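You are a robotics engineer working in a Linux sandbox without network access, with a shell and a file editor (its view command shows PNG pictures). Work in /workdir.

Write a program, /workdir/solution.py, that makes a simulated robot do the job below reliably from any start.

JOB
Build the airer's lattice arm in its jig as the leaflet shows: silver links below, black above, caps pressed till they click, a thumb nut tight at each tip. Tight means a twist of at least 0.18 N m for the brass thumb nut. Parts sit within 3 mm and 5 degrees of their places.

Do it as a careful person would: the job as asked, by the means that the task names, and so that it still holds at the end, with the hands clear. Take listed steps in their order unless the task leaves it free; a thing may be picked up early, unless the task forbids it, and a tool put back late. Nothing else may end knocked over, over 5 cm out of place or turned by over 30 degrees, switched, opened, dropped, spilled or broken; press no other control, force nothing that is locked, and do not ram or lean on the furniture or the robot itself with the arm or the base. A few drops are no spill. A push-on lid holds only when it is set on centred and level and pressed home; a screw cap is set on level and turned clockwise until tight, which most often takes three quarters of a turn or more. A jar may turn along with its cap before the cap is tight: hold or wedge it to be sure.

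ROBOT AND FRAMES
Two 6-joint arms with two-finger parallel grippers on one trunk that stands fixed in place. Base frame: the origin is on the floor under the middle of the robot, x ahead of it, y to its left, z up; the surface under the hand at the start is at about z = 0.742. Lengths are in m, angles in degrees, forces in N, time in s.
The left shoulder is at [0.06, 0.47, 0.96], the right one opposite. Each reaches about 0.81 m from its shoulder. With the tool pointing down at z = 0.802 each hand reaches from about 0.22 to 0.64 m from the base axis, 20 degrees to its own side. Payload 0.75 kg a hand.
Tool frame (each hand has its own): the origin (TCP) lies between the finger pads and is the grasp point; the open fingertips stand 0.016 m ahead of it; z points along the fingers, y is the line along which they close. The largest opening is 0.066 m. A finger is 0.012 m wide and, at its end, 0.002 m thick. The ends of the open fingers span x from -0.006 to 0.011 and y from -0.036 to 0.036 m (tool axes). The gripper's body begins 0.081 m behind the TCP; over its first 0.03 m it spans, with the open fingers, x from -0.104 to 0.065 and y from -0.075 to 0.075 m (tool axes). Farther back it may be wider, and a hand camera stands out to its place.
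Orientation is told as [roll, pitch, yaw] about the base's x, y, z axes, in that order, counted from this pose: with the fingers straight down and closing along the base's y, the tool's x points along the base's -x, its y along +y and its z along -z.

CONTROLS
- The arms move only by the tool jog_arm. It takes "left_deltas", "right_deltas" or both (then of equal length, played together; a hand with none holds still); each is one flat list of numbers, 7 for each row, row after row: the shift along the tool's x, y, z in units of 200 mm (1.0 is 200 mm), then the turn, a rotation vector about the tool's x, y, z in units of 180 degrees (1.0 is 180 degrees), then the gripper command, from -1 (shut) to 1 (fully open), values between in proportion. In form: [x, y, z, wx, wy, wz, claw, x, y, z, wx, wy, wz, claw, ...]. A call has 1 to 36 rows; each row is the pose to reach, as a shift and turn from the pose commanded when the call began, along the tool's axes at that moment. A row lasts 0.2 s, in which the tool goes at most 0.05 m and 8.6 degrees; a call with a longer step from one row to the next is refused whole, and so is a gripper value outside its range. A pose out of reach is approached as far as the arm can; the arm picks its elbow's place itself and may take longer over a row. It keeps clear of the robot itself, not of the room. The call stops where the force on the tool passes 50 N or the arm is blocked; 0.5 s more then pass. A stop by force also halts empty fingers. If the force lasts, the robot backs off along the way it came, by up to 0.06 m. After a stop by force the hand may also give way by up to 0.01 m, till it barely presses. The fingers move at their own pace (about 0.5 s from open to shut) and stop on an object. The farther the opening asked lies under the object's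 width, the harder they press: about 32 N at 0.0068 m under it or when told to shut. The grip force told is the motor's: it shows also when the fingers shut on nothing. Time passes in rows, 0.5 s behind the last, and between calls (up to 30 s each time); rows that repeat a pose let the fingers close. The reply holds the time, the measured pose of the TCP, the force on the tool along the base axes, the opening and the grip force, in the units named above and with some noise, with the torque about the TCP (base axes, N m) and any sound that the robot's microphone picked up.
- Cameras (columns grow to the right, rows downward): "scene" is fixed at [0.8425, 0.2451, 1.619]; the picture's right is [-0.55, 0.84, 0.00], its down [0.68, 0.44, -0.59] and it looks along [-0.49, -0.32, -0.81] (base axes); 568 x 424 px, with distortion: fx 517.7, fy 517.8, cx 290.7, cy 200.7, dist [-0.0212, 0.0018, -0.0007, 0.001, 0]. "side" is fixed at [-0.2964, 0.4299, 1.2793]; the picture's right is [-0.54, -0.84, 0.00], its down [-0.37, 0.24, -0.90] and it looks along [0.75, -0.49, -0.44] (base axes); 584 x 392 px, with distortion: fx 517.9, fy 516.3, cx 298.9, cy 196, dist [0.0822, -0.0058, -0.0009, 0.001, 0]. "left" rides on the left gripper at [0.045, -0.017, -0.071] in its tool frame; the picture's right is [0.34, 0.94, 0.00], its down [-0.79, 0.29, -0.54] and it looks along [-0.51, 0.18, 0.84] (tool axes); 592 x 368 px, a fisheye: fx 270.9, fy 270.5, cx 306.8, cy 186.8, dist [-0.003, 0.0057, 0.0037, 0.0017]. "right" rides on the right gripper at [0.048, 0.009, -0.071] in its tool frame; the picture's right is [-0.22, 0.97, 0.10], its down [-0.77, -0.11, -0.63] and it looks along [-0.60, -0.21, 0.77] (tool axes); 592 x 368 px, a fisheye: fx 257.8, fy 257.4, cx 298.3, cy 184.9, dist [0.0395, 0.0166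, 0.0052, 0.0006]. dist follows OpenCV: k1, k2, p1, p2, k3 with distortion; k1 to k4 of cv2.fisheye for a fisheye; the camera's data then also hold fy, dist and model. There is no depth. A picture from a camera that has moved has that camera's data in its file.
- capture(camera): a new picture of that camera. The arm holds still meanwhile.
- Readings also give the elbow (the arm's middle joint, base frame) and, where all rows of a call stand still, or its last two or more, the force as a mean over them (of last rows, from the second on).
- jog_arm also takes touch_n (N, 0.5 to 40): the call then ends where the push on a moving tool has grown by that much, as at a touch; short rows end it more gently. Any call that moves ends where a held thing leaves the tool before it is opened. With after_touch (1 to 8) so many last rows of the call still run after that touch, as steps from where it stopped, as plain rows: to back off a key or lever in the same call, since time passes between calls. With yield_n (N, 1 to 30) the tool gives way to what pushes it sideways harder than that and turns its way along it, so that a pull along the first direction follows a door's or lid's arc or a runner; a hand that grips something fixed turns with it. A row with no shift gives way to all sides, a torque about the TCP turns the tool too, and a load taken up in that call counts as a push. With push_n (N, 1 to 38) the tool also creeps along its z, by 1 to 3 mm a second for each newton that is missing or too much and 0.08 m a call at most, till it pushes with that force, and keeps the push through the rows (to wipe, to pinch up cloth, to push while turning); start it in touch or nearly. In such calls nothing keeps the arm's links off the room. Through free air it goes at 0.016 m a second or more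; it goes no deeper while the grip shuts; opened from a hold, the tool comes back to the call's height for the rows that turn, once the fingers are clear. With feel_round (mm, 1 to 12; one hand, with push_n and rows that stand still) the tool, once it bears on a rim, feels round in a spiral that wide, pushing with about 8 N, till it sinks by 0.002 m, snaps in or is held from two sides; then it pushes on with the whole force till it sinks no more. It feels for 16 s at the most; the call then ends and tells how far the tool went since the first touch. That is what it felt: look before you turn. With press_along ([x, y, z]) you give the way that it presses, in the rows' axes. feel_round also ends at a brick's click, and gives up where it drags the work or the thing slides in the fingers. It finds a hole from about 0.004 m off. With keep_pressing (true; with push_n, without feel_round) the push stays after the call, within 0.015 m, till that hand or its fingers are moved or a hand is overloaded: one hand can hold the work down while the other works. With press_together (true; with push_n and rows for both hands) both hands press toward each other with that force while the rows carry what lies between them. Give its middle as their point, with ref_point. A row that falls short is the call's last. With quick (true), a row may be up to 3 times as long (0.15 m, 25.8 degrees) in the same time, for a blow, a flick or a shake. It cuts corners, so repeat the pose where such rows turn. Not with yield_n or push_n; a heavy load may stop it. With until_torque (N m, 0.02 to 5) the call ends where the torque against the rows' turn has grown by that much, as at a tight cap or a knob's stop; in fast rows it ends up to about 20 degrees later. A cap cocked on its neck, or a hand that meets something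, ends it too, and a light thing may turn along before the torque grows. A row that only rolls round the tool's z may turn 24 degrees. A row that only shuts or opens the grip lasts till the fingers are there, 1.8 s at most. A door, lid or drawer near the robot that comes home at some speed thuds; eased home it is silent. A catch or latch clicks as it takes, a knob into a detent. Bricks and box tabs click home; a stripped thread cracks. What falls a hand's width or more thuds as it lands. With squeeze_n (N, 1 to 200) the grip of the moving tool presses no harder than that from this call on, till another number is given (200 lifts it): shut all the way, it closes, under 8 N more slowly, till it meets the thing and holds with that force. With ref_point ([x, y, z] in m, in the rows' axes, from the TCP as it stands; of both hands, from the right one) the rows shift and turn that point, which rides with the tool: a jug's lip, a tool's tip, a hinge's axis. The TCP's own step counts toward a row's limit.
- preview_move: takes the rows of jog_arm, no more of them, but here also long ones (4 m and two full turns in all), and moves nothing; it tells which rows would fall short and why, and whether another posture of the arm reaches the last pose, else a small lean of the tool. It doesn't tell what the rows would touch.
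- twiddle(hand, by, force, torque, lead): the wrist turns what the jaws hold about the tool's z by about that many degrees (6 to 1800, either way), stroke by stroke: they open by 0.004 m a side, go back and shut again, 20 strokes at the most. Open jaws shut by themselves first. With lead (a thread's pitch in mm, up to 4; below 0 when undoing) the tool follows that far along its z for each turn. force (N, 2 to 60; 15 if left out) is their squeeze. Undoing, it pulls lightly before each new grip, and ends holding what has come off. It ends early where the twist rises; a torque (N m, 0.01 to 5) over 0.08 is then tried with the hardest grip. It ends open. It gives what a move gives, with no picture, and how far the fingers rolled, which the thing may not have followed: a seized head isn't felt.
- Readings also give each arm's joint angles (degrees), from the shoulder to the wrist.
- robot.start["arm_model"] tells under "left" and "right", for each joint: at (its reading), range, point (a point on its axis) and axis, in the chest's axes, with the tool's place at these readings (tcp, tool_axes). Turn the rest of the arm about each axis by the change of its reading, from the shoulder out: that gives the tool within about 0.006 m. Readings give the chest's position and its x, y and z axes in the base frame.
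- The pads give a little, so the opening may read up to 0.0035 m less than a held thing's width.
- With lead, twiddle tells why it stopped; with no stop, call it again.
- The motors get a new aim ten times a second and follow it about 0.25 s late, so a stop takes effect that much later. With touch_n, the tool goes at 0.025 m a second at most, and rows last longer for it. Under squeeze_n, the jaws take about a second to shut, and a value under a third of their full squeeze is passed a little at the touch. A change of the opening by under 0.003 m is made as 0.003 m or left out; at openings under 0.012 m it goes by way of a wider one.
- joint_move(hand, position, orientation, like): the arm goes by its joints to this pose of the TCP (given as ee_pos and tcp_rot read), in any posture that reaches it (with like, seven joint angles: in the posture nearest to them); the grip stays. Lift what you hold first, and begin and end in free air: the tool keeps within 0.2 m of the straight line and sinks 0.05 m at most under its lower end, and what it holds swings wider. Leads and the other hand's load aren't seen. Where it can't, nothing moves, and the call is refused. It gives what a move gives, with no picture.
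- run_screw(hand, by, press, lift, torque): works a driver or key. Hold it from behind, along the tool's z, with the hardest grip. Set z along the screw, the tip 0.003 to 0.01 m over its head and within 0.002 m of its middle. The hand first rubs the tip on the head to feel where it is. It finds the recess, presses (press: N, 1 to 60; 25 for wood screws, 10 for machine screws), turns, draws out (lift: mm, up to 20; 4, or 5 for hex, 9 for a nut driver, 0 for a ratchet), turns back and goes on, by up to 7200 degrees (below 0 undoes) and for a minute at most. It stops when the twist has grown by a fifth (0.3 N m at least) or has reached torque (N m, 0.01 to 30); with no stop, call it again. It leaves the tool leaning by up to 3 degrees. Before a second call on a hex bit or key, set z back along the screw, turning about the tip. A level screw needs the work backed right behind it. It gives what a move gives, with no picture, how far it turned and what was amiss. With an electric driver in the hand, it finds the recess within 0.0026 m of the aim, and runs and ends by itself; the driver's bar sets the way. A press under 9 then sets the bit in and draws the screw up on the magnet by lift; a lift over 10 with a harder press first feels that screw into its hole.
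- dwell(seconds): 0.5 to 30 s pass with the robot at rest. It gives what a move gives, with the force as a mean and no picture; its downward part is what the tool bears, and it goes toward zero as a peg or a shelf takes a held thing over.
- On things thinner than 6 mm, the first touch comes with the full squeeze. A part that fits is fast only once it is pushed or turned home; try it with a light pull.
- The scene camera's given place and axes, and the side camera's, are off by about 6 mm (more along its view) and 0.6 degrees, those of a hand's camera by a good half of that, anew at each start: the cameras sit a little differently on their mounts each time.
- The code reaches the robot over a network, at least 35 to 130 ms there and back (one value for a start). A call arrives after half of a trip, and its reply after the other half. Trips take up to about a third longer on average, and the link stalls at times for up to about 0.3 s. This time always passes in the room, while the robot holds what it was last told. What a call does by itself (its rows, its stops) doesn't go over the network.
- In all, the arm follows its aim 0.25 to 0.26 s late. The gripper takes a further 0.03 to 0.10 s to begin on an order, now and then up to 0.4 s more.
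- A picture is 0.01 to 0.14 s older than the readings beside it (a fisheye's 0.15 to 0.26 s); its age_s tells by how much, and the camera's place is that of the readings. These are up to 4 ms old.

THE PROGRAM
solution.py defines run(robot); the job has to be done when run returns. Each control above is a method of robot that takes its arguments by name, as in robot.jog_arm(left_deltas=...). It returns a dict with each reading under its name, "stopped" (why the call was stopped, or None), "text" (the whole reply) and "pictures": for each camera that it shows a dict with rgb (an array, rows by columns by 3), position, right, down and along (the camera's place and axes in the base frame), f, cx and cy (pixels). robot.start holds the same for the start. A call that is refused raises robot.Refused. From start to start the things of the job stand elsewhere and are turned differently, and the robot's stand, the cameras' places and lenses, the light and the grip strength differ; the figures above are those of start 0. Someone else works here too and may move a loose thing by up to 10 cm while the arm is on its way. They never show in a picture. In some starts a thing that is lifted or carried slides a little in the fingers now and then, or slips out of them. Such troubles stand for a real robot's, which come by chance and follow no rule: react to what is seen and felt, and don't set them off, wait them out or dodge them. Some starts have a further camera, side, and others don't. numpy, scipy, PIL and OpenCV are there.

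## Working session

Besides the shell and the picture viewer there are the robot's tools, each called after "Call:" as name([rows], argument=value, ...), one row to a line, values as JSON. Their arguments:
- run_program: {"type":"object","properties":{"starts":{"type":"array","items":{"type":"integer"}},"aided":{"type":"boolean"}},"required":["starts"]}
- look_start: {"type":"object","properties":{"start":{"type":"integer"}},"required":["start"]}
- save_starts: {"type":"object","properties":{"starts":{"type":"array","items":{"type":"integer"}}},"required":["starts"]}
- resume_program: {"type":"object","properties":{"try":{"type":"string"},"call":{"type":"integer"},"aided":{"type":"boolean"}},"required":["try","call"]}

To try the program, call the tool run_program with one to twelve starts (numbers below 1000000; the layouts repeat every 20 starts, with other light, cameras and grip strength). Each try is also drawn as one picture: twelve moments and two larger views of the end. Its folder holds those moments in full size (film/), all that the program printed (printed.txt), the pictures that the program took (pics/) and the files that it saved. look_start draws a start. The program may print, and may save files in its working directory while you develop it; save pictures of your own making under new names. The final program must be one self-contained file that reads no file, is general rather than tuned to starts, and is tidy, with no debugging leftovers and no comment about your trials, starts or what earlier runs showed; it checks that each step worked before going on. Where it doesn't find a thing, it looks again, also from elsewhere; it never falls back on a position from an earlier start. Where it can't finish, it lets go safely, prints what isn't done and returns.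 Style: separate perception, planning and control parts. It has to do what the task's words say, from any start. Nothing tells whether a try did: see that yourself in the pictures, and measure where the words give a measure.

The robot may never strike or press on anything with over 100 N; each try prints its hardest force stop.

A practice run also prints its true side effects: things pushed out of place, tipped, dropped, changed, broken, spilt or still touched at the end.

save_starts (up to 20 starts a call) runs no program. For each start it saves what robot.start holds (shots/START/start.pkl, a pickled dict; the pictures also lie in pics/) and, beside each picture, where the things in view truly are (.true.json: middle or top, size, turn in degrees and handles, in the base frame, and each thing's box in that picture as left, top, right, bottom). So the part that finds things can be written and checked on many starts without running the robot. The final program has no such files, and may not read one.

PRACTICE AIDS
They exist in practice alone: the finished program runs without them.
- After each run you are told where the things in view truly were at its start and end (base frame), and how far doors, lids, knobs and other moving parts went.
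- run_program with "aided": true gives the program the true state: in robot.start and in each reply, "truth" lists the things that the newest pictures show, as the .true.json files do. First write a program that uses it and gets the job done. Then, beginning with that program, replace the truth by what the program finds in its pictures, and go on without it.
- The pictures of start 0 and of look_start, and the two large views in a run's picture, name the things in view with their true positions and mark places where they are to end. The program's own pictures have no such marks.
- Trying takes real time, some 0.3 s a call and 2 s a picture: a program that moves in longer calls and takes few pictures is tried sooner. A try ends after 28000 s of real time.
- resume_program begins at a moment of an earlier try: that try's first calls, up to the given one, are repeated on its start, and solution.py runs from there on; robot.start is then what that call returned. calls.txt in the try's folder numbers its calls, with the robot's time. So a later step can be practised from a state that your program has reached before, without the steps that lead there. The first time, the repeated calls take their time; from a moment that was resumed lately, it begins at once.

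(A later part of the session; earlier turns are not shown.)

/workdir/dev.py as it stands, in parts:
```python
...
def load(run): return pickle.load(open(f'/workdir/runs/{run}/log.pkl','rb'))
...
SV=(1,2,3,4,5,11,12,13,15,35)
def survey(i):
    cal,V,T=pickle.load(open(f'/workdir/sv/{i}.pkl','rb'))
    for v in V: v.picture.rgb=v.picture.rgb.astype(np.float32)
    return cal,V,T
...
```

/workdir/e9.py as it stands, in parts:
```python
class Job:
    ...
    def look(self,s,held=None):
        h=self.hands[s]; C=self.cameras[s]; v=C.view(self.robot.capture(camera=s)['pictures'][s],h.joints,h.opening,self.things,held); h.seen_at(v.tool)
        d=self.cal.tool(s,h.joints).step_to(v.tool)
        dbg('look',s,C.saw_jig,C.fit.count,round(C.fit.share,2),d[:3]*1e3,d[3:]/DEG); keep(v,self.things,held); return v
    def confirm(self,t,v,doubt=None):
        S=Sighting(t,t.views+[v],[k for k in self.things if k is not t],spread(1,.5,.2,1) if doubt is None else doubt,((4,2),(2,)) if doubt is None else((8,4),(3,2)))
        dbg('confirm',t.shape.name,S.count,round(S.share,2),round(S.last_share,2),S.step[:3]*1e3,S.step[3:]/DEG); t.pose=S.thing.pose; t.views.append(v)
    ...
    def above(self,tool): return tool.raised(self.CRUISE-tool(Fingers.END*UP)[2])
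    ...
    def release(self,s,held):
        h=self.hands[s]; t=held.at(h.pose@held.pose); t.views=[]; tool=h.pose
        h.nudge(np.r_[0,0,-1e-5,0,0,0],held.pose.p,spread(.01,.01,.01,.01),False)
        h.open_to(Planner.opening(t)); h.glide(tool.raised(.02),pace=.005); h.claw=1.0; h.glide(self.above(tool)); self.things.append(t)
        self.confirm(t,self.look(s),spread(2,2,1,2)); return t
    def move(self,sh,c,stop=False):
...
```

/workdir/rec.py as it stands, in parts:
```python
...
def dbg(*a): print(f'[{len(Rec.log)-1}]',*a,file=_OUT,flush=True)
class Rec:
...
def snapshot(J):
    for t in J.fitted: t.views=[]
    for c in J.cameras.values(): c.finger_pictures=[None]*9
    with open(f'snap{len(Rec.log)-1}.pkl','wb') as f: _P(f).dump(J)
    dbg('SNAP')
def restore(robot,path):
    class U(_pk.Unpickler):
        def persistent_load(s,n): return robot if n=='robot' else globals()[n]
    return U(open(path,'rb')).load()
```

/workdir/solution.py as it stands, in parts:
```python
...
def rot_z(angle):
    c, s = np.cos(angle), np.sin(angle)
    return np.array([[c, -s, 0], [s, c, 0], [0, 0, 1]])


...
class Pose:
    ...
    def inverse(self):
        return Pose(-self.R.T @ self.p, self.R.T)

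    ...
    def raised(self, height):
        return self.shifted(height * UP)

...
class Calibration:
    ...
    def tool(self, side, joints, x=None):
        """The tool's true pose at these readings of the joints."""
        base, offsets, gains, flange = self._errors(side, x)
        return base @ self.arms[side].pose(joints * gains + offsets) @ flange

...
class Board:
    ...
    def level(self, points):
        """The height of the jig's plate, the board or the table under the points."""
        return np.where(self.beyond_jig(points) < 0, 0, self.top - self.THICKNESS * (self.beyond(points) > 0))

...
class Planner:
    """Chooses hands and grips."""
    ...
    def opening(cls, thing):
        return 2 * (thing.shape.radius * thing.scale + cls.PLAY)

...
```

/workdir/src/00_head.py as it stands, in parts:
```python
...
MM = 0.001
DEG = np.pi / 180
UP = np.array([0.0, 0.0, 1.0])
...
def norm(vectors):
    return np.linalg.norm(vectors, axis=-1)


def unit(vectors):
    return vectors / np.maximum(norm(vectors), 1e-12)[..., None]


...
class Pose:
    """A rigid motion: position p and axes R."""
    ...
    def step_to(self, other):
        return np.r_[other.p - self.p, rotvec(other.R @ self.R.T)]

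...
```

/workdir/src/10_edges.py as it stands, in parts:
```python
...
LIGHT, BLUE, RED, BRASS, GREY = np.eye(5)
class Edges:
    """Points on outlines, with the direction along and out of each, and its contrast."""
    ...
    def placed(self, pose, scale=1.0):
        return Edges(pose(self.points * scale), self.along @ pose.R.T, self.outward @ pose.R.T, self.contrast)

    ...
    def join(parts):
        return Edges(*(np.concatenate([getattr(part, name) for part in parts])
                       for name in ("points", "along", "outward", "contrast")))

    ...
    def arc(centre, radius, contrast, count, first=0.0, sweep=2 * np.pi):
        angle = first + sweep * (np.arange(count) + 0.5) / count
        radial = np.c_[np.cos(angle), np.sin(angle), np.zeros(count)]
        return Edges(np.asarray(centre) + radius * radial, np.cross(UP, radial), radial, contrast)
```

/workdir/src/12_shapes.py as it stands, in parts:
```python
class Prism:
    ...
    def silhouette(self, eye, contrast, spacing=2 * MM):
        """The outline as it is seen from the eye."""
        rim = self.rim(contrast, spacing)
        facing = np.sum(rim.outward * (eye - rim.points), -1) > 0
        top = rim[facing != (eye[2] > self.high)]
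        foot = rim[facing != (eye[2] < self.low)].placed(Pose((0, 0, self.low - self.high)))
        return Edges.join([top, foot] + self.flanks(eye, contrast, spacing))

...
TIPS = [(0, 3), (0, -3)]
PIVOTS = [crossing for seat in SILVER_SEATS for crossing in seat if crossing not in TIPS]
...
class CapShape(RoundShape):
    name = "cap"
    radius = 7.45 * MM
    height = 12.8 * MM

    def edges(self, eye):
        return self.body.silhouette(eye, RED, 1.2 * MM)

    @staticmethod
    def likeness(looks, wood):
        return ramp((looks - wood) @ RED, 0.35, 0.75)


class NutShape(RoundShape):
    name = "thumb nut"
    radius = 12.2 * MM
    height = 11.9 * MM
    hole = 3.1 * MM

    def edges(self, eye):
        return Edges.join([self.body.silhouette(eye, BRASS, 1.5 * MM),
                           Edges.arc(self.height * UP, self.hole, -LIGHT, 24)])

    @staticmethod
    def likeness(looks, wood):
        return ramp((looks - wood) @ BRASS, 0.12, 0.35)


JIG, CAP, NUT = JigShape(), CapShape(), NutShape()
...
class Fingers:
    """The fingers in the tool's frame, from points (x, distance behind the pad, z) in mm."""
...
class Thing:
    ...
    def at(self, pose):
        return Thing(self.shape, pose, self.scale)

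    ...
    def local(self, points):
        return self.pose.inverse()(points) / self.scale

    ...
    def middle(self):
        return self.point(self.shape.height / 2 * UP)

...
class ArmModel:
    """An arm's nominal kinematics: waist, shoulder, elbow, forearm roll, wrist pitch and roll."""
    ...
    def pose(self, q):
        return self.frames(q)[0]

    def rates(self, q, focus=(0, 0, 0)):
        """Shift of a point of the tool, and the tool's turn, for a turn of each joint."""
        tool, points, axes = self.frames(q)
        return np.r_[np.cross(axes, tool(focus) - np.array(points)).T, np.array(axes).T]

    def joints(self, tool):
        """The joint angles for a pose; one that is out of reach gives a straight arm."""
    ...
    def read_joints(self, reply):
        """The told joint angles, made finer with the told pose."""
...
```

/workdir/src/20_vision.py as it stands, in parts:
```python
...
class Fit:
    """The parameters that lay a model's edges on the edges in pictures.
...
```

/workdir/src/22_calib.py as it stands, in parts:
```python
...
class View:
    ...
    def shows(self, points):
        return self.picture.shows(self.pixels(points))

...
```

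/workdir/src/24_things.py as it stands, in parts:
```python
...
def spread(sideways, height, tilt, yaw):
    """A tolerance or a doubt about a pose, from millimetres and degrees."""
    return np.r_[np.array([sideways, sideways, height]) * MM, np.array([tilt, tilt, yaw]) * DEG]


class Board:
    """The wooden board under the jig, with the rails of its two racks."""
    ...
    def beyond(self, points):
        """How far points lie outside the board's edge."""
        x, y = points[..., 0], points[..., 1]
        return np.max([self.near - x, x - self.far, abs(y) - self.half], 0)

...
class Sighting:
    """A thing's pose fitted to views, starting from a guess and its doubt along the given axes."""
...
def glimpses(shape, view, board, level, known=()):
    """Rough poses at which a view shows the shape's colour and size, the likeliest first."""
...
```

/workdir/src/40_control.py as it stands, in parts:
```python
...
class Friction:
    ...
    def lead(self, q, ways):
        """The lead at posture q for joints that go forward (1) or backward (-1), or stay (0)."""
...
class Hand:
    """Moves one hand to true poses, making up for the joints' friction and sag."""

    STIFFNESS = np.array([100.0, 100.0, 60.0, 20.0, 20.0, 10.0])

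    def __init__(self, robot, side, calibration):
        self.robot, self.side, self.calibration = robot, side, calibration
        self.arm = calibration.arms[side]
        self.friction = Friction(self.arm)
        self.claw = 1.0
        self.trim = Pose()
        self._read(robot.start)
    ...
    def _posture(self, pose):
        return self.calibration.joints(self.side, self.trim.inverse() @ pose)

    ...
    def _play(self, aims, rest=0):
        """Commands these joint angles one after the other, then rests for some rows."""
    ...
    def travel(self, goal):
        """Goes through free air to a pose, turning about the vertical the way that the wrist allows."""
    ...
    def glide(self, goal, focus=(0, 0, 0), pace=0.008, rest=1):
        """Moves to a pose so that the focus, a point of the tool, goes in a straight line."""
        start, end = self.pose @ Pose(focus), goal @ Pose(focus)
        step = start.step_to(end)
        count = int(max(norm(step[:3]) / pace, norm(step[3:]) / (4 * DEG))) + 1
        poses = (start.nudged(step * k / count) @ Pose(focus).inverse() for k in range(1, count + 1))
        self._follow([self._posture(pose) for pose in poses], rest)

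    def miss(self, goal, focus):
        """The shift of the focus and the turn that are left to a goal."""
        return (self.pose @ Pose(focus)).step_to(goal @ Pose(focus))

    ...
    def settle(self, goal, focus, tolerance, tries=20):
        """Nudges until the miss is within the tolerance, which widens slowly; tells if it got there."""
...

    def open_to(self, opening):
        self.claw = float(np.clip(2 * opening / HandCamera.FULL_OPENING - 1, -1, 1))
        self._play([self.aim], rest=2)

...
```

View /workdir/v/a.png

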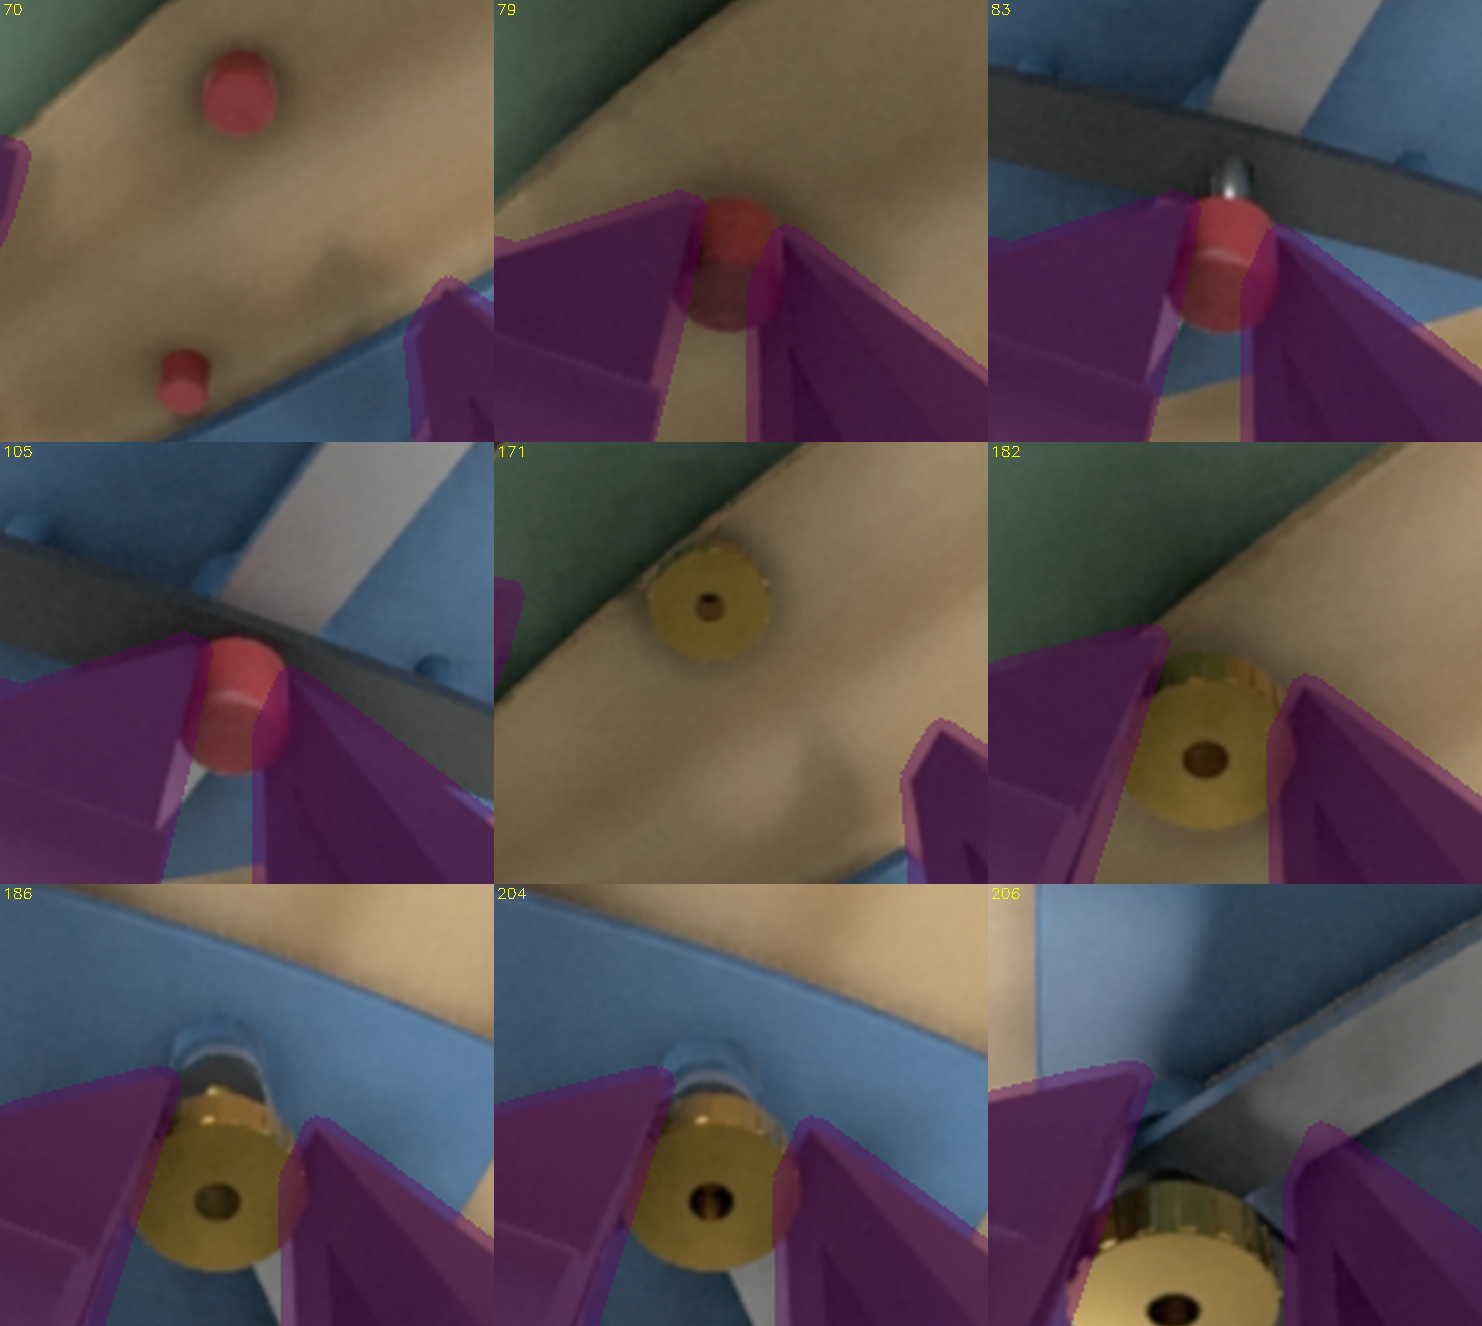

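```bash
cd /workdir && cat > t17.py <<'E'
from dev import *
L=load('012_start0'); A=ArmModel('left',pickle.load(open('/workdir/runs/011_start0/log.pkl','rb'))[0][2])
q0=A.read_joints(L[53][2]); P0=A.pose(q0)@Pose((0.003,0,.018))
for i in list(range(48,68))+list(range(100,114)):
    n,k,r=L[i]
    if n=='capture': continue
    q=A.read_joints(r); d=P0.step_to(A.pose(q)@Pose((0.003,0,.018)))
    if i==100: P0=A.pose(q)@Pose((0.003,0,.018)); q0=q
    print(i,n,round(r['time_s'],1),d[:3]*1e3,d[3:]/DEG,(q-q0)/DEG,r['left_force'],r['left_gripper_width'],r['left_finger_force'],[l for l in r['text'].split('\n') if 'heard' in l])
E
python t17.py
cat > t18.py <<'E'
from dev import *
# per-edge-class mean miss (mm) for caps and nuts with z fixed on the board
def edges(kind,eye,d):
    if kind=='cap':
        rs,rt,h,rf=d
        top=Edges.arc(h*UP,rt,RED,40); foot=Edges.arc(0*UP,rf,RED,40)
        f=lambda e:np.sum(e.outward*(eye-e.points),-1)>0
        return [top,foot]
    rt,h,rh=d[:3]
    return [Edges.arc(h*UP,rt,BRASS,48),Edges.arc(h*UP,rh,-LIGHT,24)]
for kind,sh,d0 in(('cap',CAP,np.array([7.2,7.0,12.8,7.2])*MM),('nut',NUT,np.array([11.8,11.9,3.1,1])*MM)):
  print(kind)
  for i in SV:
    cal,V,T=survey(i); B=Board([V[2],V[3],V[8],V[9]],cal.jig); known=[]
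    for vs,n in ((([9,3],8),([3,9],8)) if kind=='cap' else (([2,3],1),([8,9],1))):
        for g in itertools.islice(glimpses(sh,V[vs[-1]],B,B.top,known),n):
            S=Sighting(g,[V[k] for k in vs],known,spread(5,5,.1,4))
            if S.share>.7 and B.beyond(S.thing.pose.p)<-.005: known.append(S.thing)
    out=[]
    for t in known:
        vs=[v for v in V[2:] if norm(v.camera.p-t.pose.p)<.33 and v.shows(t.middle[None])[0]]
        sel=[]
        for v in vs:
            eye=t.local(v.camera.p); a,b=edges(kind,eye,d0); f=lambda e:np.sum(e.outward*unit(eye-e.points),-1)
            sel.append(np.r_[f(a)<0,f(b)>0] if kind=='cap' else np.r_[f(a)<0.1,f(b)<9])
        def model(x):
            return [(v.picture,Edges.join(edges(kind,0,d0+x[2:]))[s].placed(v.into@Pose(np.r_[t.pose.p[:2]+x[:2],B.top],t.pose.R),t.scale)) for v,s in zip(vs,sel)]
        f=Fit(model,np.r_[[.005]*2,[.002]*4],(5,3,2,1.5)); out.append(np.r_[(d0+f.x[2:])*1e3,f.share,len(vs)])
    if out: print(i,round(cal.scale,3),len(out),np.median(out,0),np.std(out,0), [tt['size'] for tt in T if kind in tt['name']][0])
E
python t18.py
```

```text
48 jog_arm 544.5 [-0.42  0.23  3.9 ] [-0.45  0.5   0.7 ] [ 0.26 -0.46  0.05 -0.76  0.4  -0.1 ] [0.0, 0.3, 2.4] 0.0135 32.0 []
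49 jog_arm 545.3 [-0.38  0.21  3.58] [-0.31  0.37 -0.53] [ 0.19 -0.42  0.04 -0.55  0.39  0.97] [0.3, -0.8, 2.7] 0.0135 32.6 []
50 jog_arm 546.1 [-0.35  0.19  0.25] [-0.07  0.23 -0.11] [ 0.08 -0.03 -0.   -0.25  0.12  0.29] [-2.8, 2.9, 3.8] 0.0135 31.8 []
51 jog_arm 546.9 [-0.3   0.17  0.16] [-0.07  0.23 -1.04] [ 0.09 -0.02 -0.   -0.27  0.12  1.25] [-1.8, 0.3, 2.4] 0.0135 31.8 []
52 jog_arm 547.8 [-0.34  0.19  0.08] [-0.06  0.23 -0.4 ] [ 0.08 -0.01 -0.   -0.25  0.11  0.6 ] [-5.5, 5.3, 6.2] 0.0135 31.8 []
53 jog_arm 548.6 [0. 0. 0.] [0. 0. 0.] [0. 0. 0. 0. 0. 0.] [-4.8, 5.4, 8.8] 0.0135 31.9 []
55 jog_arm 549.8 [ 0.13 -0.34 -1.06] [-1.18  0.17  1.61] [ 0.35 -0.37  0.95 -1.   -1.36 -0.8 ] [6.3, -9.2, 12.7] 0.0135 32.4 ['heard: snap']
56 jog_arm 550.8 [ 0.01 -0.17 -1.16] [-1.38 -0.05  1.89] [ 0.34 -0.6   1.42 -0.94 -1.89 -1.12] [7.1, -9.4, 16.3] 0.0135 32.0 []
57 jog_arm 551.8 [-0.18 -0.16 -1.25] [-1.41  0.01  1.82] [ 0.35 -0.61  1.45 -1.03 -1.9  -0.99] [2.9, -4.9, 19.0] 0.0136 32.5 []
58 jog_arm 552.8 [-0.48 -0.05 -1.93] [-1.41  0.02  1.81] [ 0.34 -0.58  1.55 -1.03 -2.01 -1.  ] [9.0, -10.7, 19.6] 0.0133 31.9 []
59 jog_arm 553.8 [-0.52 -0.03 -2.14] [-1.4  -0.04  1.89] [ 0.31 -0.6   1.62 -0.97 -2.11 -1.12] [12.8, -14.4, 27.9] 0.0133 31.5 []
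60 jog_arm 554.9 [-0.64 -0.05 -2.24] [-1.42  0.    1.9 ] [ 0.32 -0.59  1.63 -1.02 -2.11 -1.11] [5.8, -8.7, 31.1] 0.0133 32.0 []
61 jog_arm 555.9 [-0.64 -0.05 -2.32] [-1.42  0.    1.9 ] [ 0.32 -0.58  1.63 -1.02 -2.12 -1.11] [5.6, -8.1, 33.4] 0.0133 31.5 []
62 jog_arm 556.9 [-0.82  0.51 -1.44] [-1.32  0.07  1.91] [ 0.34 -0.68  1.64 -1.01 -1.9  -1.1 ] [-5.1, 6.4, -0.4] 0.0132 32.3 ['heard: pop']
64 jog_arm 557.8 [-0.82  0.61 -1.13] [-1.29  0.09  1.81] [ 0.35 -0.71  1.62 -1.   -1.83 -1.  ] [-5.2, 4.7, -0.7] 0.0132 32.1 []
65 jog_arm 559.3 [-1.15  0.94 -0.94] [-1.19  0.23  1.98] [ 0.36 -0.69  1.55 -1.05 -1.6  -1.13] [-5.3, 5.5, 0.4] 0.0252 0.1 []
66 jog_arm 561.1 [-0.94  1.03 18.17] [-1.31  0.1   1.96] [ 0.38 -2.6   1.11 -1.01  0.57 -1.14] [0.5, -0.1, -4.2] 0.0252 0.0 []
67 jog_arm 562.5 [-0.91  1.22 31.89] [-1.51 -0.12  1.95] [ 0.38 -4.04  0.93 -0.97  1.89 -1.16] [-0.6, 0.5, -4.4] 0.0658 0.0 []
100 jog_arm 599.7 [ 51.12 -56.61   5.46] [-12.54   0.31  83.79] [0. 0. 0. 0. 0. 0.] [-2.4, 2.7, 1.2] 0.0133 32.2 []
101 jog_arm 600.6 [-0.3   0.24 -2.98] [ 0.17  0.06 -0.39] [-0.01  0.3  -0.01 -0.01 -0.13  0.39] [-7.0, 7.6, 3.7] 0.0133 32.4 []
102 jog_arm 601.4 [ 0.15 -0.32 -2.9 ] [ 0.13 -0.01 -1.  ] [ 0.02  0.4  -0.22 -0.12 -0.1   1.08] [-4.0, 4.4, 3.7] 0.0133 31.7 []
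103 jog_arm 602.3 [ 0.3  -0.23 -3.03] [ 0.43 -0.1  -1.52] [-0.02  0.56 -0.53  0.07  0.2   1.5 ] [-4.5, 5.3, 5.0] 0.0133 31.7 []
104 jog_arm 603.1 [ 0.48 -0.38 -3.11] [ 0.35 -0.03 -1.35] [ 0.01  0.61 -0.6  -0.01  0.21  1.39] [-12.1, 14.1, 8.1] 0.0133 32.2 []
106 jog_arm 605.9 [ 0.54 -0.43 -3.28] [ 0.33 -0.03 -1.25] [ 0.01  0.64 -0.61 -0.01  0.19  1.29] [-11.1, 12.2, 11.8] 0.0133 32.2 []
107 jog_arm 608.5 [ 1.72 -1.09 -5.19] [ 0.13 -0.18 -1.05] [ 0.05  0.9  -0.71  0.01 -0.22  1.11] [-13.4, 16.0, 20.6] 0.0132 32.4 ['heard: snap']
108 jog_arm 611.1 [ 5.29 -3.84 -5.17] [-0.66 -1.   -1.06] [ 0.11  1.02 -0.79  0.1  -1.4   1.13] [-18.5, 22.2, 29.2] 0.0134 31.6 []
109 joint_move 612.0 [ 4.91 -3.26 -4.36] [-0.54 -0.86 -1.09] [ 0.13  0.93 -0.81  0.06 -1.12  1.2 ] [-7.6, 8.8, 1.4] 0.0134 32.0 []
111 jog_arm 613.0 [ 4.92 -3.21 -3.85] [-0.52 -0.78 -1.07] [ 0.15  0.94 -0.93  0.   -0.93  1.22] [-1.5, 1.5, 0.9] 0.0134 32.0 []
112 jog_arm 614.4 [ 4.43 -3.17 -3.55] [-0.5  -0.61 -1.01] [ 0.15  0.93 -1.   -0.11 -0.73  1.21] [-7.0, 7.8, 0.1] 0.0244 0.0 []
113 jog_arm 616.2 [ 5.34 -3.53 16.04] [-0.41 -0.67 -0.99] [ 0.16 -0.39 -2.33 -0.02  1.96  1.2 ] [-0.8, 0.1, -3.4] 0.0244 0.0 []
cap
1 1.012 7 [ 7.2   7.   12.25  7.21  0.98  3.  ] [0.   0.23 0.23 0.12 0.01 1.39] [0.015, 0.015, 0.013]
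2 1.039 5 [ 7.2   6.73 12.38  7.08  0.93  3.  ] [0.   0.22 0.3  0.15 0.04 0.8 ] [0.015, 0.015, 0.013]
3 0.964 4 [ 7.2   6.9  12.18  7.08  0.99  3.  ] [0.   0.25 0.33 0.09 0.01 0.87] [0.014, 0.014, 0.012]
4 1.007 5 [ 7.2   6.75 12.2   7.17  0.97  4.  ] [0.   0.25 0.78 0.4  0.03 1.2 ] [0.015, 0.015, 0.013]
5 0.972 7 [ 7.2   6.93 12.4   7.05  0.98  3.  ] [0.   0.13 0.37 0.14 0.01 1.25] [0.014, 0.014, 0.012]
11 0.944 4 [ 7.2   6.75 12.51  7.16  0.99  4.  ] [0.   0.29 0.32 0.07 0.03 0.71] [0.014, 0.014, 0.012]
12 1.085 5 [ 7.2   6.94 12.15  7.2   1.    4.  ] [0.   0.15 0.2  0.04 0.   1.02] [0.016, 0.016, 0.014]
13 1.015 5 [ 7.2   7.   12.24  7.09  0.91  3.  ] [0.   0.08 0.05 0.08 0.03 0.8 ] [0.015, 0.015, 0.013]
15 1.086 4 [ 7.2   6.89 11.91  7.16  0.95  3.5 ] [0.   0.23 0.41 0.67 0.03 1.22] [0.016, 0.016, 0.014]
35 1.086 4 [ 7.2   7.03 12.27  7.21  0.98  3.5 ] [0.   0.08 0.64 0.05 0.03 1.12] [0.016, 0.016, 0.014]
nut
1 1.012 2 [12.35 11.92  2.93  1.    1.    4.  ] [0.07 0.12 0.03 0.   0.   0.  ] [0.025, 0.025, 0.012]
2 1.039 2 [12.35 11.89  2.92  1.    1.    3.5 ] [0.09 0.19 0.05 0.   0.   0.5 ] [0.026, 0.026, 0.012]
3 0.964 1 [12.22 11.84  2.72  1.    1.    2.  ] [0. 0. 0. 0. 0. 0.] [0.024, 0.024, 0.011]
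4 1.007 2 [12.33 11.65  2.83  1.    1.    3.  ] [0.06 0.04 0.03 0.   0.   1.  ] [0.025, 0.025, 0.012]
5 0.972 1 [12.21 12.24  2.81  1.    1.    4.  ] [0. 0. 0. 0. 0. 0.] [0.024, 0.024, 0.011]
11 0.944 1 [12.38 11.87  2.89  1.    1.    4.  ] [0. 0. 0. 0. 0. 0.] [0.023, 0.023, 0.011]
12 1.085 1 [12.32 11.73  2.95  1.    1.    4.  ] [0. 0. 0. 0. 0. 0.] [0.027, 0.027, 0.013]
13 1.015 2 [12.36 11.85  2.85  1.    1.    3.5 ] [0.02 0.03 0.05 0.   0.   0.5 ] [0.025, 0.025, 0.012]
15 1.086 2 [12.24 11.99  2.89  1.    0.99  3.5 ] [0.03 0.34 0.15 0.   0.   0.5 ] [0.027, 0.027, 0.013]
35 1.086 2 [12.33 11.9   2.92  1.    1.    3.5 ] [0.04 0.28 0.   0.   0.   0.5 ] [0.027, 0.027, 0.013]
```

```bash
cd /workdir && python - <<'E'
import re
p='src/12_shapes.py'; s=open(p).read()
s=s.replace('''    radius = 7.45 * MM
    height = 12.8 * MM''','''    radius = 7.1 * MM
    height = 12.2 * MM''')
s=s.replace('''    radius = 12.2 * MM
    height = 11.9 * MM
    hole = 3.1 * MM

    def edges(self, eye):
        return Edges.join([self.body.silhouette(eye, BRASS, 1.5 * MM),
                           Edges.arc(self.height * UP, self.hole, -LIGHT, 24)])
''','''    radius = 12.3 * MM
    height = 11.9 * MM
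    hole = 2.9 * MM

    def edges(self, eye):
        """Only the top face counts, since the side mirrors whatever is near."""
        rim = self.body.rim(BRASS, 1.5 * MM)
        far_rim = rim[np.sum(rim.outward * unit(eye - rim.points), -1) < 0.1]
        return Edges.join([far_rim, Edges.arc(self.height * UP, self.hole, -LIGHT, 24)])
''')
open(p,'w').write(s)
p='src/40_control.py'; s=open(p).read()
s=s.replace('np.array([100.0, 100.0, 60.0, 20.0, 20.0, 10.0])','np.array([43, 265, 227, 78, 37, 10.4])')
s=s.replace('''    def open_to(self, opening):''','''    def _bearing(self, q, force):
        """The command with which the hand, at posture q, presses down with a force."""
        torques = -self.arm.rates(q, Fingers.END * UP)[2]
        ways = np.sign(torques) * (abs(torques) > 0.03)
        return q + self.friction.lead(q, ways) + force * torques / self.STIFFNESS

    def press(self, pose, force):
        """Presses down at the pose's place and the hand's present height."""
        self._play([self._bearing(self._posture(pose.raised(self.pose.p[2] - pose.p[2])), force)])

    def open_to(self, opening):''')
open(p,'w').write(s)
E
cat > e11.py <<'E'
def run(robot):
    J=restore(robot,SNAP)
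    def state(h,tool,f,tag): m=h.miss(tool,f); dbg(tag,m[:3]*1e3,m[3:]/DEG,h.force,h.moment,round(h.opening*1e3,1))
    def tru(name):
        T=Rec.log[-1][2].get('truth') or []
        for t in (T['things'] if isinstance(T,dict) else T):
            if (name in t['name'] and t['centre'][2]>.775) or 'jig' in t['name']: dbg('   TRUE',t)
    for t in J.things:
        if not t.shape.is_link:
            t.pose=Pose(np.r_[t.pose.p[:2],J.board.level(t.pose.p)]); t.pose=Sighting(t,t.views,[k for k in J.things if k is not t],spread(3,.3,.1,1)).thing.pose
    for c in PIVOTS[:5]:
        s,held,goal=J.move(CAP,[c],True); h=J.hands[s]; tool=h.pose; f=held.pose.p; G=goal.pose@held.pose.inverse()
        if h.opening<.01: J.release(s,held); continue
        for F in range(2,34,4):
            h.press(tool,F); state(h,G,f,F)
            if 'snap' in h.text: break
        h.press(h.pose,2); state(h,G,f,'ease')
        h.open_to(Planner.opening(held)); state(h,G,f,'open')
        h.glide(tool.raised(.02),pace=.005); h.claw=1.0; h.glide(J.above(tool)); t=held.at(goal.pose); t.views=[]; J.things.append(t); J.fitted.append(t)
        J.confirm(t,J.look(s),spread(.3,3,.5,2)); tru('cap')
    for c in TIPS:
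        s,held,goal=J.move(NUT,[c],True); tru('nut'); h=J.hands[s]; G=goal.pose@held.pose.inverse(); f=held.pose.p
        h.press(h.pose,1); state(h,G,f,'ease'); axis=Pose(h.pose(f)); done=False
        for stroke in range(8):
            start=h.pose; a=0
            while h.joints[5]<140*DEG and not done:
                a+=20*DEG; h.press(axis@Pose(R=rot_z(-a))@axis.inverse()@start,1); state(h,G,f,'turn %d lag %.2f'%(a/DEG,(h.aim-h.joints)[5]/DEG))
                done=(h.aim-h.joints)[5]>1.3*DEG
            J.look(s,held); tru('nut')
            h.press(h.pose,-3); z=h.pose.p[2]; h.open_to(Planner.opening(held)); state(h,G,f,'open'); J.look(s); tru('nut')
            if done: break
            back=axis@Pose(R=rot_z(h.joints[5]+150*DEG))@axis.inverse()@h.pose; back=back.raised(z-back.p[2]); trim=h.trim
            h.travel(trim.inverse()@back); h.trim=trim; h.settle(back,f,spread(.5,.7,1,5)); h.open_to(0); state(h,G,f,'shut'); J.look(s,held); tru('nut')
        h.glide(J.above(h.pose))
    snapshot(J)
E
mk(){ (cat src/*.py e9.py; echo "SNAP='$2'"; cat $1 rec.py) > solution.py; }; mk e11.py /workdir/runs/011_start0/snap364.pkl; python -c "import ast;ast.parse(open('solution.py').read())"
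```

```text
(no output)
```

Call:
resume_program(try="011_start0", call=364, aided=true)

```text
start 0: the program ran to its end; ended at 736 s after 223 calls; force stops 0; side effects: none; picture: runs/013_start0/film.png
truly, at the start (base frame, m): long silver link middle [0.459, 0.272, 0.773], turned 99.0 degrees; long silver link middle [0.427, 0.278, 0.773], turned 100.0 degrees; short silver link middle [0.371, 0.268, 0.775], turned 57.0 degrees; short silver link middle [0.318, 0.274, 0.775], turned -93.0 degrees; long black link middle [0.49, -0.329, 0.769], turned 99.0 degrees; long black link middle [0.441, -0.324, 0.769], turned 92.0 degrees; short black link middle [0.396, -0.327, 0.769], turned -69.0 degrees; short black link middle [0.346, -0.329, 0.769], turned -104.0 degrees; red pivot cap middle [0.305, 0.079, 0.759], turned -165.0 degrees; red pivot cap middle [0.272, -0.043, 0.748], turned 62.0 degrees; red pivot cap middle [0.309, -0.052, 0.759], turned -50.0 degrees; red pivot cap middle [0.323, -0.123, 0.759], turned -29.0 degrees; red pivot cap middle [0.342, 0.038, 0.759], turned 68.0 degrees; red pivot cap middle [0.366, 0.012, 0.759], turned 56.0 degrees; brass thumb nut middle [0.29, 0.167, 0.759], turned 177.0 degrees; red pivot cap middle [0.344, -0.064, 0.759], turned -175.0 degrees
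truly, at the end (base frame, m): long silver link middle [0.459, -0.084, 0.78], turned 132.0 degrees; long silver link middle [0.455, 0.031, 0.78], turned 132.0 degrees; short silver link middle [0.476, 0.117, 0.781], turned -48.0 degrees; short silver link middle [0.439, -0.17, 0.781], turned 132.0 degrees; long black link middle [0.459, -0.084, 0.78], turned 52.0 degrees; long black link middle [0.455, 0.03, 0.78], turned 52.0 degrees; short black link middle [0.428, 0.115, 0.78], turned -128.0 degrees; short black link middle [0.487, -0.168, 0.78], turned -128.0 degrees; red pivot cap middle [0.455, 0.031, 0.789], turned -145.0 degrees; red pivot cap middle [0.272, -0.043, 0.748], turned 62.0 degrees; red pivot cap middle [0.459, -0.084, 0.789], turned -68.0 degrees; red pivot cap middle [0.509, -0.139, 0.789], turned -36.0 degrees; red pivot cap middle [0.405, 0.086, 0.789], turned 6.0 degrees; red pivot cap middle [0.366, 0.012, 0.759], turned 56.0 degrees; brass thumb nut middle [0.35, 0.198, 0.759], turned 180.0 degrees; red pivot cap middle [0.409, -0.029, 0.789], turned 174.0 degrees
File "solution.py", line 1483, in move
    held=self.take(t,tr); goal=tr.goal
  File "solution.py", line 1454, in take
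    h.glide(tool.raised(.012),pace=.004); self.track(s,held)
                                          ~~~~~~~~~~^^^^^^^^
  File "solution.py", line 1440, in track
    dbg('track',S.count,round(S.share,2),S.step[:3]*1e3,S.step[3:]/DEG,'sd',S.doubt[:3]*1e3,S.doubt[3:]/DEG); held.pose=v.tool.inverse()@S.thing.pose
                                                                            ^^^^^^^
AttributeError: 'Sighting' object has no attribute 'doubt'. Did you mean: 'count'?
```

```bash
cd /workdir && grep -v "settle\|sink\|look\|pins" runs/013_start0/dev.txt | cut -c1-200 | head -130
```

```text
[0] === PLAN cap [(-1, 0)] right 0.3 lean 5.0 [ 2.38  0.   18.77] True (-47.6 -0.5 21.6 y45.0 t0.0)
[2] confirm cap 76 0.92 0.87 [ 0.11 -0.21 -0.39] [-0.01 -0.   -0.  ]
[9] before (3.9 -0.6 18.0 y-180.0 t174.9)
[10] shut 13.5 14.088518868630803 [ 1.   -0.09  1.49]
[12] track 11 0.52 [0.43 0.56 0.01] [ 0. -0.  0.] sd [0.19 0.13 0.05] [0.05 0.05 0.3 ]
[13] held (3.2 -0.1 18.1 y-180.0 t174.9) 13.5
[16] track 18 0.82 [0.06 0.04 0.  ] [-0.  0.  0.] sd [0.17 0.14 0.05] [0.05 0.05 0.3 ]
[30] left 0.304258870651105
[31] track 20 0.91 [ 0.01 -0.1   0.  ] [-0.  0. -0.] sd [0.16 0.11 0.05] [0.05 0.05 0.3 ]
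[32] 2 [-0.92 -1.09 -0.41] [ 0.82 -0.2  -4.15] [-0.2 -2.   4.5] [ 0.1  -0.03  0.03] 13.5
[33] 6 [-0.94 -1.19 -0.11] [ 0.8  -0.19 -4.16] [ 5.6  7.3 12.6] [-0.15  0.09 -0.02] 13.5
[34] TEXT jog_arm ['heard: snap'] None
[34] 10 [-0.25 -0.56  0.75] [ 0.93 -0.3  -4.16] [ 5.5  6.2 10.9] [-0.03  0.1  -0.05] 13.5
[35] ease [-0.3  -0.62  0.75] [ 0.93 -0.31 -4.16] [5.1 7.9 9.1] [-0.05  0.09 -0.01] 13.5
[36] open [1.01 1.04 2.62] [ 1.21 -0.56 -4.16] [1.5 0.  1.9] [ 0.1  -0.05  0.01] 24.5
[39] confirm cap 43 0.93 0.93 [-0.51  0.24  1.88] [-0.06  0.17 -0.  ]
[39]    TRUE {'name': 'red pivot cap', 'centre': [0.409, -0.028, 0.789], 'size': [0.015, 0.015, 0.013], 'yaw': 174.0, 'tilt': 0, 'foot_top_z': [0.782, 0.795]}
[39] === PLAN cap [(0, -1)] right 0.2 lean 5.0 [ 2.38  0.   18.77] True (0.3 -57.5 21.6 y45.0 t0.0)
[41] confirm cap 78 0.91 0.95 [ 0.21 -0.45 -0.37] [-0.01 -0.    0.  ]
[45] before (3.7 -0.3 18.1 y-179.9 t175.1)
[46] shut 13.299999999999999 14.088518868630803 [ 0.78 -0.04  1.03]
[48] track 11 0.55 [0.3  0.16 0.01] [-0. -0. -0.] sd [0.17 0.14 0.05] [0.05 0.05 0.3 ]
[49] held (3.4 -0.2 18.1 y-179.9 t175.1) 13.299999999999999
[52] track 19 0.9 [0.17 0.04 0.01] [-0.  0. -0.] sd [0.16 0.14 0.05] [0.05 0.05 0.3 ]
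[76] left 0.3649646985837765
[77] track 20 0.95 [-0.08 -0.09  0.  ] [-0.  0.  0.] sd [0.16 0.13 0.05] [0.05 0.05 0.3 ]
[78] 2 [-1.23 -0.87 -0.38] [ 0.03 -0.21  2.95] [-0.3 -1.2  6. ] [ 0.06 -0.04 -0.04] 13.3
[79] 6 [-1.21 -0.83 -0.16] [ 0.   -0.19  2.95] [ 4.3  5.1 13.4] [-0.16  0.14 -0.03] 13.3
[80] TEXT jog_arm ['heard: snap'] None
[80] 10 [-0.9  -0.38  0.91] [ 0.11 -0.15  2.88] [ 7.1  8.3 15.7] [-0.07  0.21 -0.02] 13.3
[81] ease [-0.91 -0.39  0.82] [ 0.1  -0.15  2.88] [ 4.6  4.1 10.1] [-0.11  0.12  0.02] 13.4
[82] open [0.36 0.56 2.44] [ 0.31 -0.38  2.87] [1.  1.4 2.2] [ 0.04 -0.04  0.03] 24.4
[85] confirm cap 45 0.98 0.98 [-0.29 -0.12  2.25] [-0.05  0.16 -0.  ]
[85]    TRUE {'name': 'red pivot cap', 'centre': [0.459, -0.084, 0.789], 'size': [0.015, 0.015, 0.013], 'yaw': -68.0, 'tilt': 0, 'foot_top_z': [0.782, 0.795]}
[85]    TRUE {'name': 'red pivot cap', 'centre': [0.409, -0.028, 0.789], 'size': [0.015, 0.015, 0.013], 'yaw': 174.0, 'tilt': 0, 'foot_top_z': [0.782, 0.795]}
[85] === PLAN cap [(1, -2)] right 0.3 lean 5.0 [ 2.38  0.   18.77] True (48.1 -114.5 21.6 y60.0 t0.0)
[87] confirm cap 75 0.9 0.92 [ 0.07 -0.5  -0.66] [-0.01  0.01  0.  ]
[91] before (3.4 0.1 18.1 y180.0 t175.1)
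[92] shut 13.799999999999999 14.088518868630803 [0.78 0.23 0.73]
[94] track 21 0.95 [0.16 0.17 0.01] [-0.  0.  0.] sd [0.15 0.12 0.05] [0.05 0.05 0.3 ]
[95] held (3.2 -0.0 18.1 y180.0 t175.1) 13.799999999999999
[98] track 18 0.82 [0.14 0.1  0.01] [-0.  0. -0.] sd [0.16 0.12 0.05] [0.05 0.05 0.3 ]
[124] left 0.48855128668226155
[125] track 20 0.91 [-0.07 -0.07  0.  ] [-0.  0.  0.] sd [0.19 0.14 0.05] [0.05 0.05 0.3 ]
[126] 2 [-1.05 -0.22 -0.71] [-0.02 -0.09  7.73] [-1.7 -1.5  6.9] [ 0.07 -0.12  0.  ] 13.8
[127] 6 [-1.15 -0.29 -0.6 ] [-0.06 -0.06  7.74] [ 5.8  5.4 10.4] [-0.1   0.16 -0.07] 13.8
[128] TEXT jog_arm ['heard: snap'] None
[128] 10 [-0.49  0.01  0.31] [-0.09 -0.09  7.76] [ 9.2  7.4 14.7] [-0.08  0.15 -0.01] 13.8
[129] ease [-0.51  0.09  0.21] [-0.1  -0.06  7.77] [-0.5  0.5 10.1] [-0.05  0.06 -0.01] 13.8
[130] open [-0.25  1.24  3.18] [ 0.07 -0.29  7.76] [1.3 0.4 2.4] [ 0.02 -0.04  0.  ] 23.6
[133] confirm cap 27 0.9 0.9 [ 0.13 -0.24  0.67] [0.04 0.04 0.  ]
[133]    TRUE {'name': 'red pivot cap', 'centre': [0.459, -0.084, 0.789], 'size': [0.015, 0.015, 0.013], 'yaw': -68.0, 'tilt': 0, 'foot_top_z': [0.782, 0.795]}
[133]    TRUE {'name': 'red pivot cap', 'centre': [0.509, -0.139, 0.789], 'size': [0.015, 0.015, 0.013], 'yaw': -36.0, 'tilt': 0, 'foot_top_z': [0.782, 0.795]}
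[133]    TRUE {'name': 'red pivot cap', 'centre': [0.409, -0.029, 0.789], 'size': [0.015, 0.015, 0.013], 'yaw': 174.0, 'tilt': 0, 'foot_top_z': [0.782, 0.795]}
[133] === PLAN cap [(-1, 2)] left 0.3 lean 0.0 [ 3.47  0.   18.1 ] True (-47.5 113.4 21.6 y-120.0 t0.0)
[136] confirm cap 78 0.95 1.0 [-0.08  0.47 -0.4 ] [0.01 0.   0.  ]
[140] before (3.3 0.3 18.3 y179.9 t179.9)
[141] shut 13.5 14.088518868630803 [ 0.49 -0.25  0.48]
[143] track 11 0.55 [ 0.61 -0.68  0.01] [-0. -0. -0.] sd [0.17 0.12 0.05] [0.05 0.05 0.3 ]
[144] held (2.4 0.2 18.2 y179.9 t179.9) 13.5
[147] track 11 0.55 [ 0.02 -0.1   0.  ] [-0. -0.  0.] sd [0.15 0.13 0.05] [0.05 0.05 0.3 ]
[160] left 0.5328723649438809
[161] track 10 0.53 [-0.02 -0.09  0.  ] [ 0. -0. -0.] sd [0.17 0.13 0.05] [0.05 0.05 0.3 ]
[162] 2 [-0.27  1.08 -0.47] [-0.17 -0.41  1.6 ] [ 2.7 -3.4  7.4] [0.01 0.02 0.01] 13.5
[163] TEXT jog_arm ['heard: snap'] None
[163] 6 [0.08 0.27 0.53] [-0.22 -0.39  1.61] [ 5.6 -5.2 13.9] [0.19 0.14 0.  ] 13.5
[164] ease [0.07 0.27 0.44] [-0.22 -0.39  1.61] [ 1.3 -3.7 11.7] [0.13 0.04 0.  ] 13.5
[165] open [0.17 0.25 0.31] [-0.16 -0.48  1.62] [ 0.4 -0.9 -0.1] [0.09 0.   0.  ] 24.5
[168] confirm cap 25 0.86 0.86 [-0.4   0.17 -0.03] [-0.01 -0.08 -0.  ]
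[168]    TRUE {'name': 'red pivot cap', 'centre': [0.459, -0.084, 0.789], 'size': [0.015, 0.015, 0.013], 'yaw': -68.0, 'tilt': 0, 'foot_top_z': [0.782, 0.795]}
[168]    TRUE {'name': 'red pivot cap', 'centre': [0.509, -0.139, 0.789], 'size': [0.015, 0.015, 0.013], 'yaw': -36.0, 'tilt': 0, 'foot_top_z': [0.782, 0.795]}
[168]    TRUE {'name': 'red pivot cap', 'centre': [0.405, 0.086, 0.789], 'size': [0.015, 0.015, 0.013], 'yaw': 6.0, 'tilt': 0, 'foot_top_z': [0.782, 0.795]}
[168]    TRUE {'name': 'red pivot cap', 'centre': [0.409, -0.029, 0.789], 'size': [0.015, 0.015, 0.013], 'yaw': 174.0, 'tilt': 0, 'foot_top_z': [0.782, 0.795]}
[168] === PLAN cap [(0, 1)] left 1.5 lean 10.000000000000028 [ 1.19  0.   19.31] True (0.4 56.5 21.6 y-45.0 t0.0)
[170] confirm cap 83 0.98 1.0 [ 0.02  0.23 -0.22] [0.01 0.01 0.  ]
[175] before (4.2 -0.2 18.7 y-179.8 t169.9)
[176] shut 13.299999999999999 14.088518868630803 [-0.4   0.46 -1.34]
[178] track 19 1.0 [0.11 0.16 0.  ] [ 0.  0. -0.] sd [0.15 0.12 0.05] [0.05 0.05 0.3 ]
[179] held (4.3 0.2 18.6 y-179.8 t169.9) 13.299999999999999
[182] track 19 0.9 [0.01 0.09 0.  ] [0. 0. 0.] sd [0.15 0.13 0.05] [0.05 0.05 0.3 ]
[197] left 0.8923571129466241
[198] track 18 0.86 [-0.02  0.06  0.  ] [ 0.  0. -0.] sd [0.14 0.13 0.05] [0.05 0.05 0.3 ]
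[199] 2 [-0.41  0.01 -1.1 ] [ 0.12 -0.77 -5.7 ] [ 5.2 -6.2 10.7] [0.18 0.2  0.02] 13.3
[200] TEXT jog_arm ['heard: snap'] None
[200] 6 [-0.2  -0.87 -0.4 ] [-0.06 -0.79 -5.66] [ 7.4 -8.2 11.8] [ 0.07  0.13 -0.02] 13.3
[201] ease [ 0.39 -1.5  -0.23] [-0.23 -0.94 -5.67] [-4.7  3.1  3.7] [-0.17 -0.16  0.03] 13.3
[202] open [ 0.7  -1.9   1.61] [-0.4  -1.03 -5.67] [-0.6  0.9  2.8] [-0.09 -0.04  0.01] 24.3
[205] confirm cap 22 0.71 0.71 [ 0.25  0.66 -0.37] [-0.13  0.04  0.  ]
[205]    TRUE {'name': 'red pivot cap', 'centre': [0.455, 0.031, 0.789], 'size': [0.015, 0.015, 0.013], 'yaw': -145.0, 'tilt': 0, 'foot_top_z': [0.782, 0.795]}
[205]    TRUE {'name': 'red pivot cap', 'centre': [0.459, -0.084, 0.789], 'size': [0.015, 0.015, 0.013], 'yaw': -68.0, 'tilt': 0, 'foot_top_z': [0.782, 0.795]}
[205]    TRUE {'name': 'red pivot cap', 'centre': [0.509, -0.139, 0.789], 'size': [0.015, 0.015, 0.013], 'yaw': -36.0, 'tilt': 0, 'foot_top_z': [0.782, 0.795]}
[205]    TRUE {'name': 'red pivot cap', 'centre': [0.405, 0.086, 0.789], 'size': [0.015, 0.015, 0.013], 'yaw': 6.0, 'tilt': 0, 'foot_top_z': [0.782, 0.795]}
[205]    TRUE {'name': 'red pivot cap', 'centre': [0.409, -0.029, 0.789], 'size': [0.015, 0.015, 0.013], 'yaw': 174.0, 'tilt': 0, 'foot_top_z': [0.782, 0.795]}
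[205] === PLAN thumb nut [(0, 3)] left 0.1 lean 0.0 [-0.   0.  18.6] True (0.2 170.6 21.6 y-90.0 t0.0)
[207] confirm thumb nut 73 0.99 1.0 [ 0.32 -0.14  0.27] [-0.01 -0.    0.  ]
[220] before (0.3 -0.5 18.9 y-180.0 t179.7)
[221] shut 0.0 24.40687071607872 [-0.59 -0.08 -0.28]
[223] Traceback (most recent call last):
  File "solution.py", line 1551, in run
    try: _run(Rec(robot))
         ~~~~^^^^^^^^^^^^
  File "solution.py", line 1517, in run
    s,held,goal=J.move(NUT,[c],True); tru('nut'); h=J.hands[s]; G=goal.pose@held.pose.inverse(); f=held.pose.p
                ~~~~~~^^^^^^^^^^^^^^
  File "solution.py", line 1483, in move
    held=self.take(t,tr); goal=tr.goal
  File "solution.py", line 1454, in take
    h.glide(tool.raised(.012),pace=.004); self.track(s,held)
                                          ~~~~~~~~~~^^^^^^^^
  File "solution.py", line 1440, in track
    dbg('track',S.count,round(S.share,2),S.step[:3]*1e3,S.step[3:]/DEG,'sd',S.doubt[:3]*1e3,S.doubt[3:]/DEG); held.pose=v.tool.inverse()@S.thing.pose
                                                                            ^^^^^^^
AttributeError: 'Sighting' object has no attribute 'doubt'. Did you mean: 'count'?

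[223] cpu 4.488264844
```

```bash
cd /workdir; cat > mk.sh <<'E'
#!/bin/bash
(cat src/[0-4]*.py e9.py; echo "SNAP='$2'"; cat $1 rec.py) > solution.py; python -c "import ast;ast.parse(open('solution.py').read())"
E
chmod +x mk.sh; sed -i 's/PIVOTS\[:5\]/PIVOTS[:0]/' e11.py; ./mk.sh e11.py /workdir/runs/011_start0/snap364.pkl
```

```text
(no output)
```

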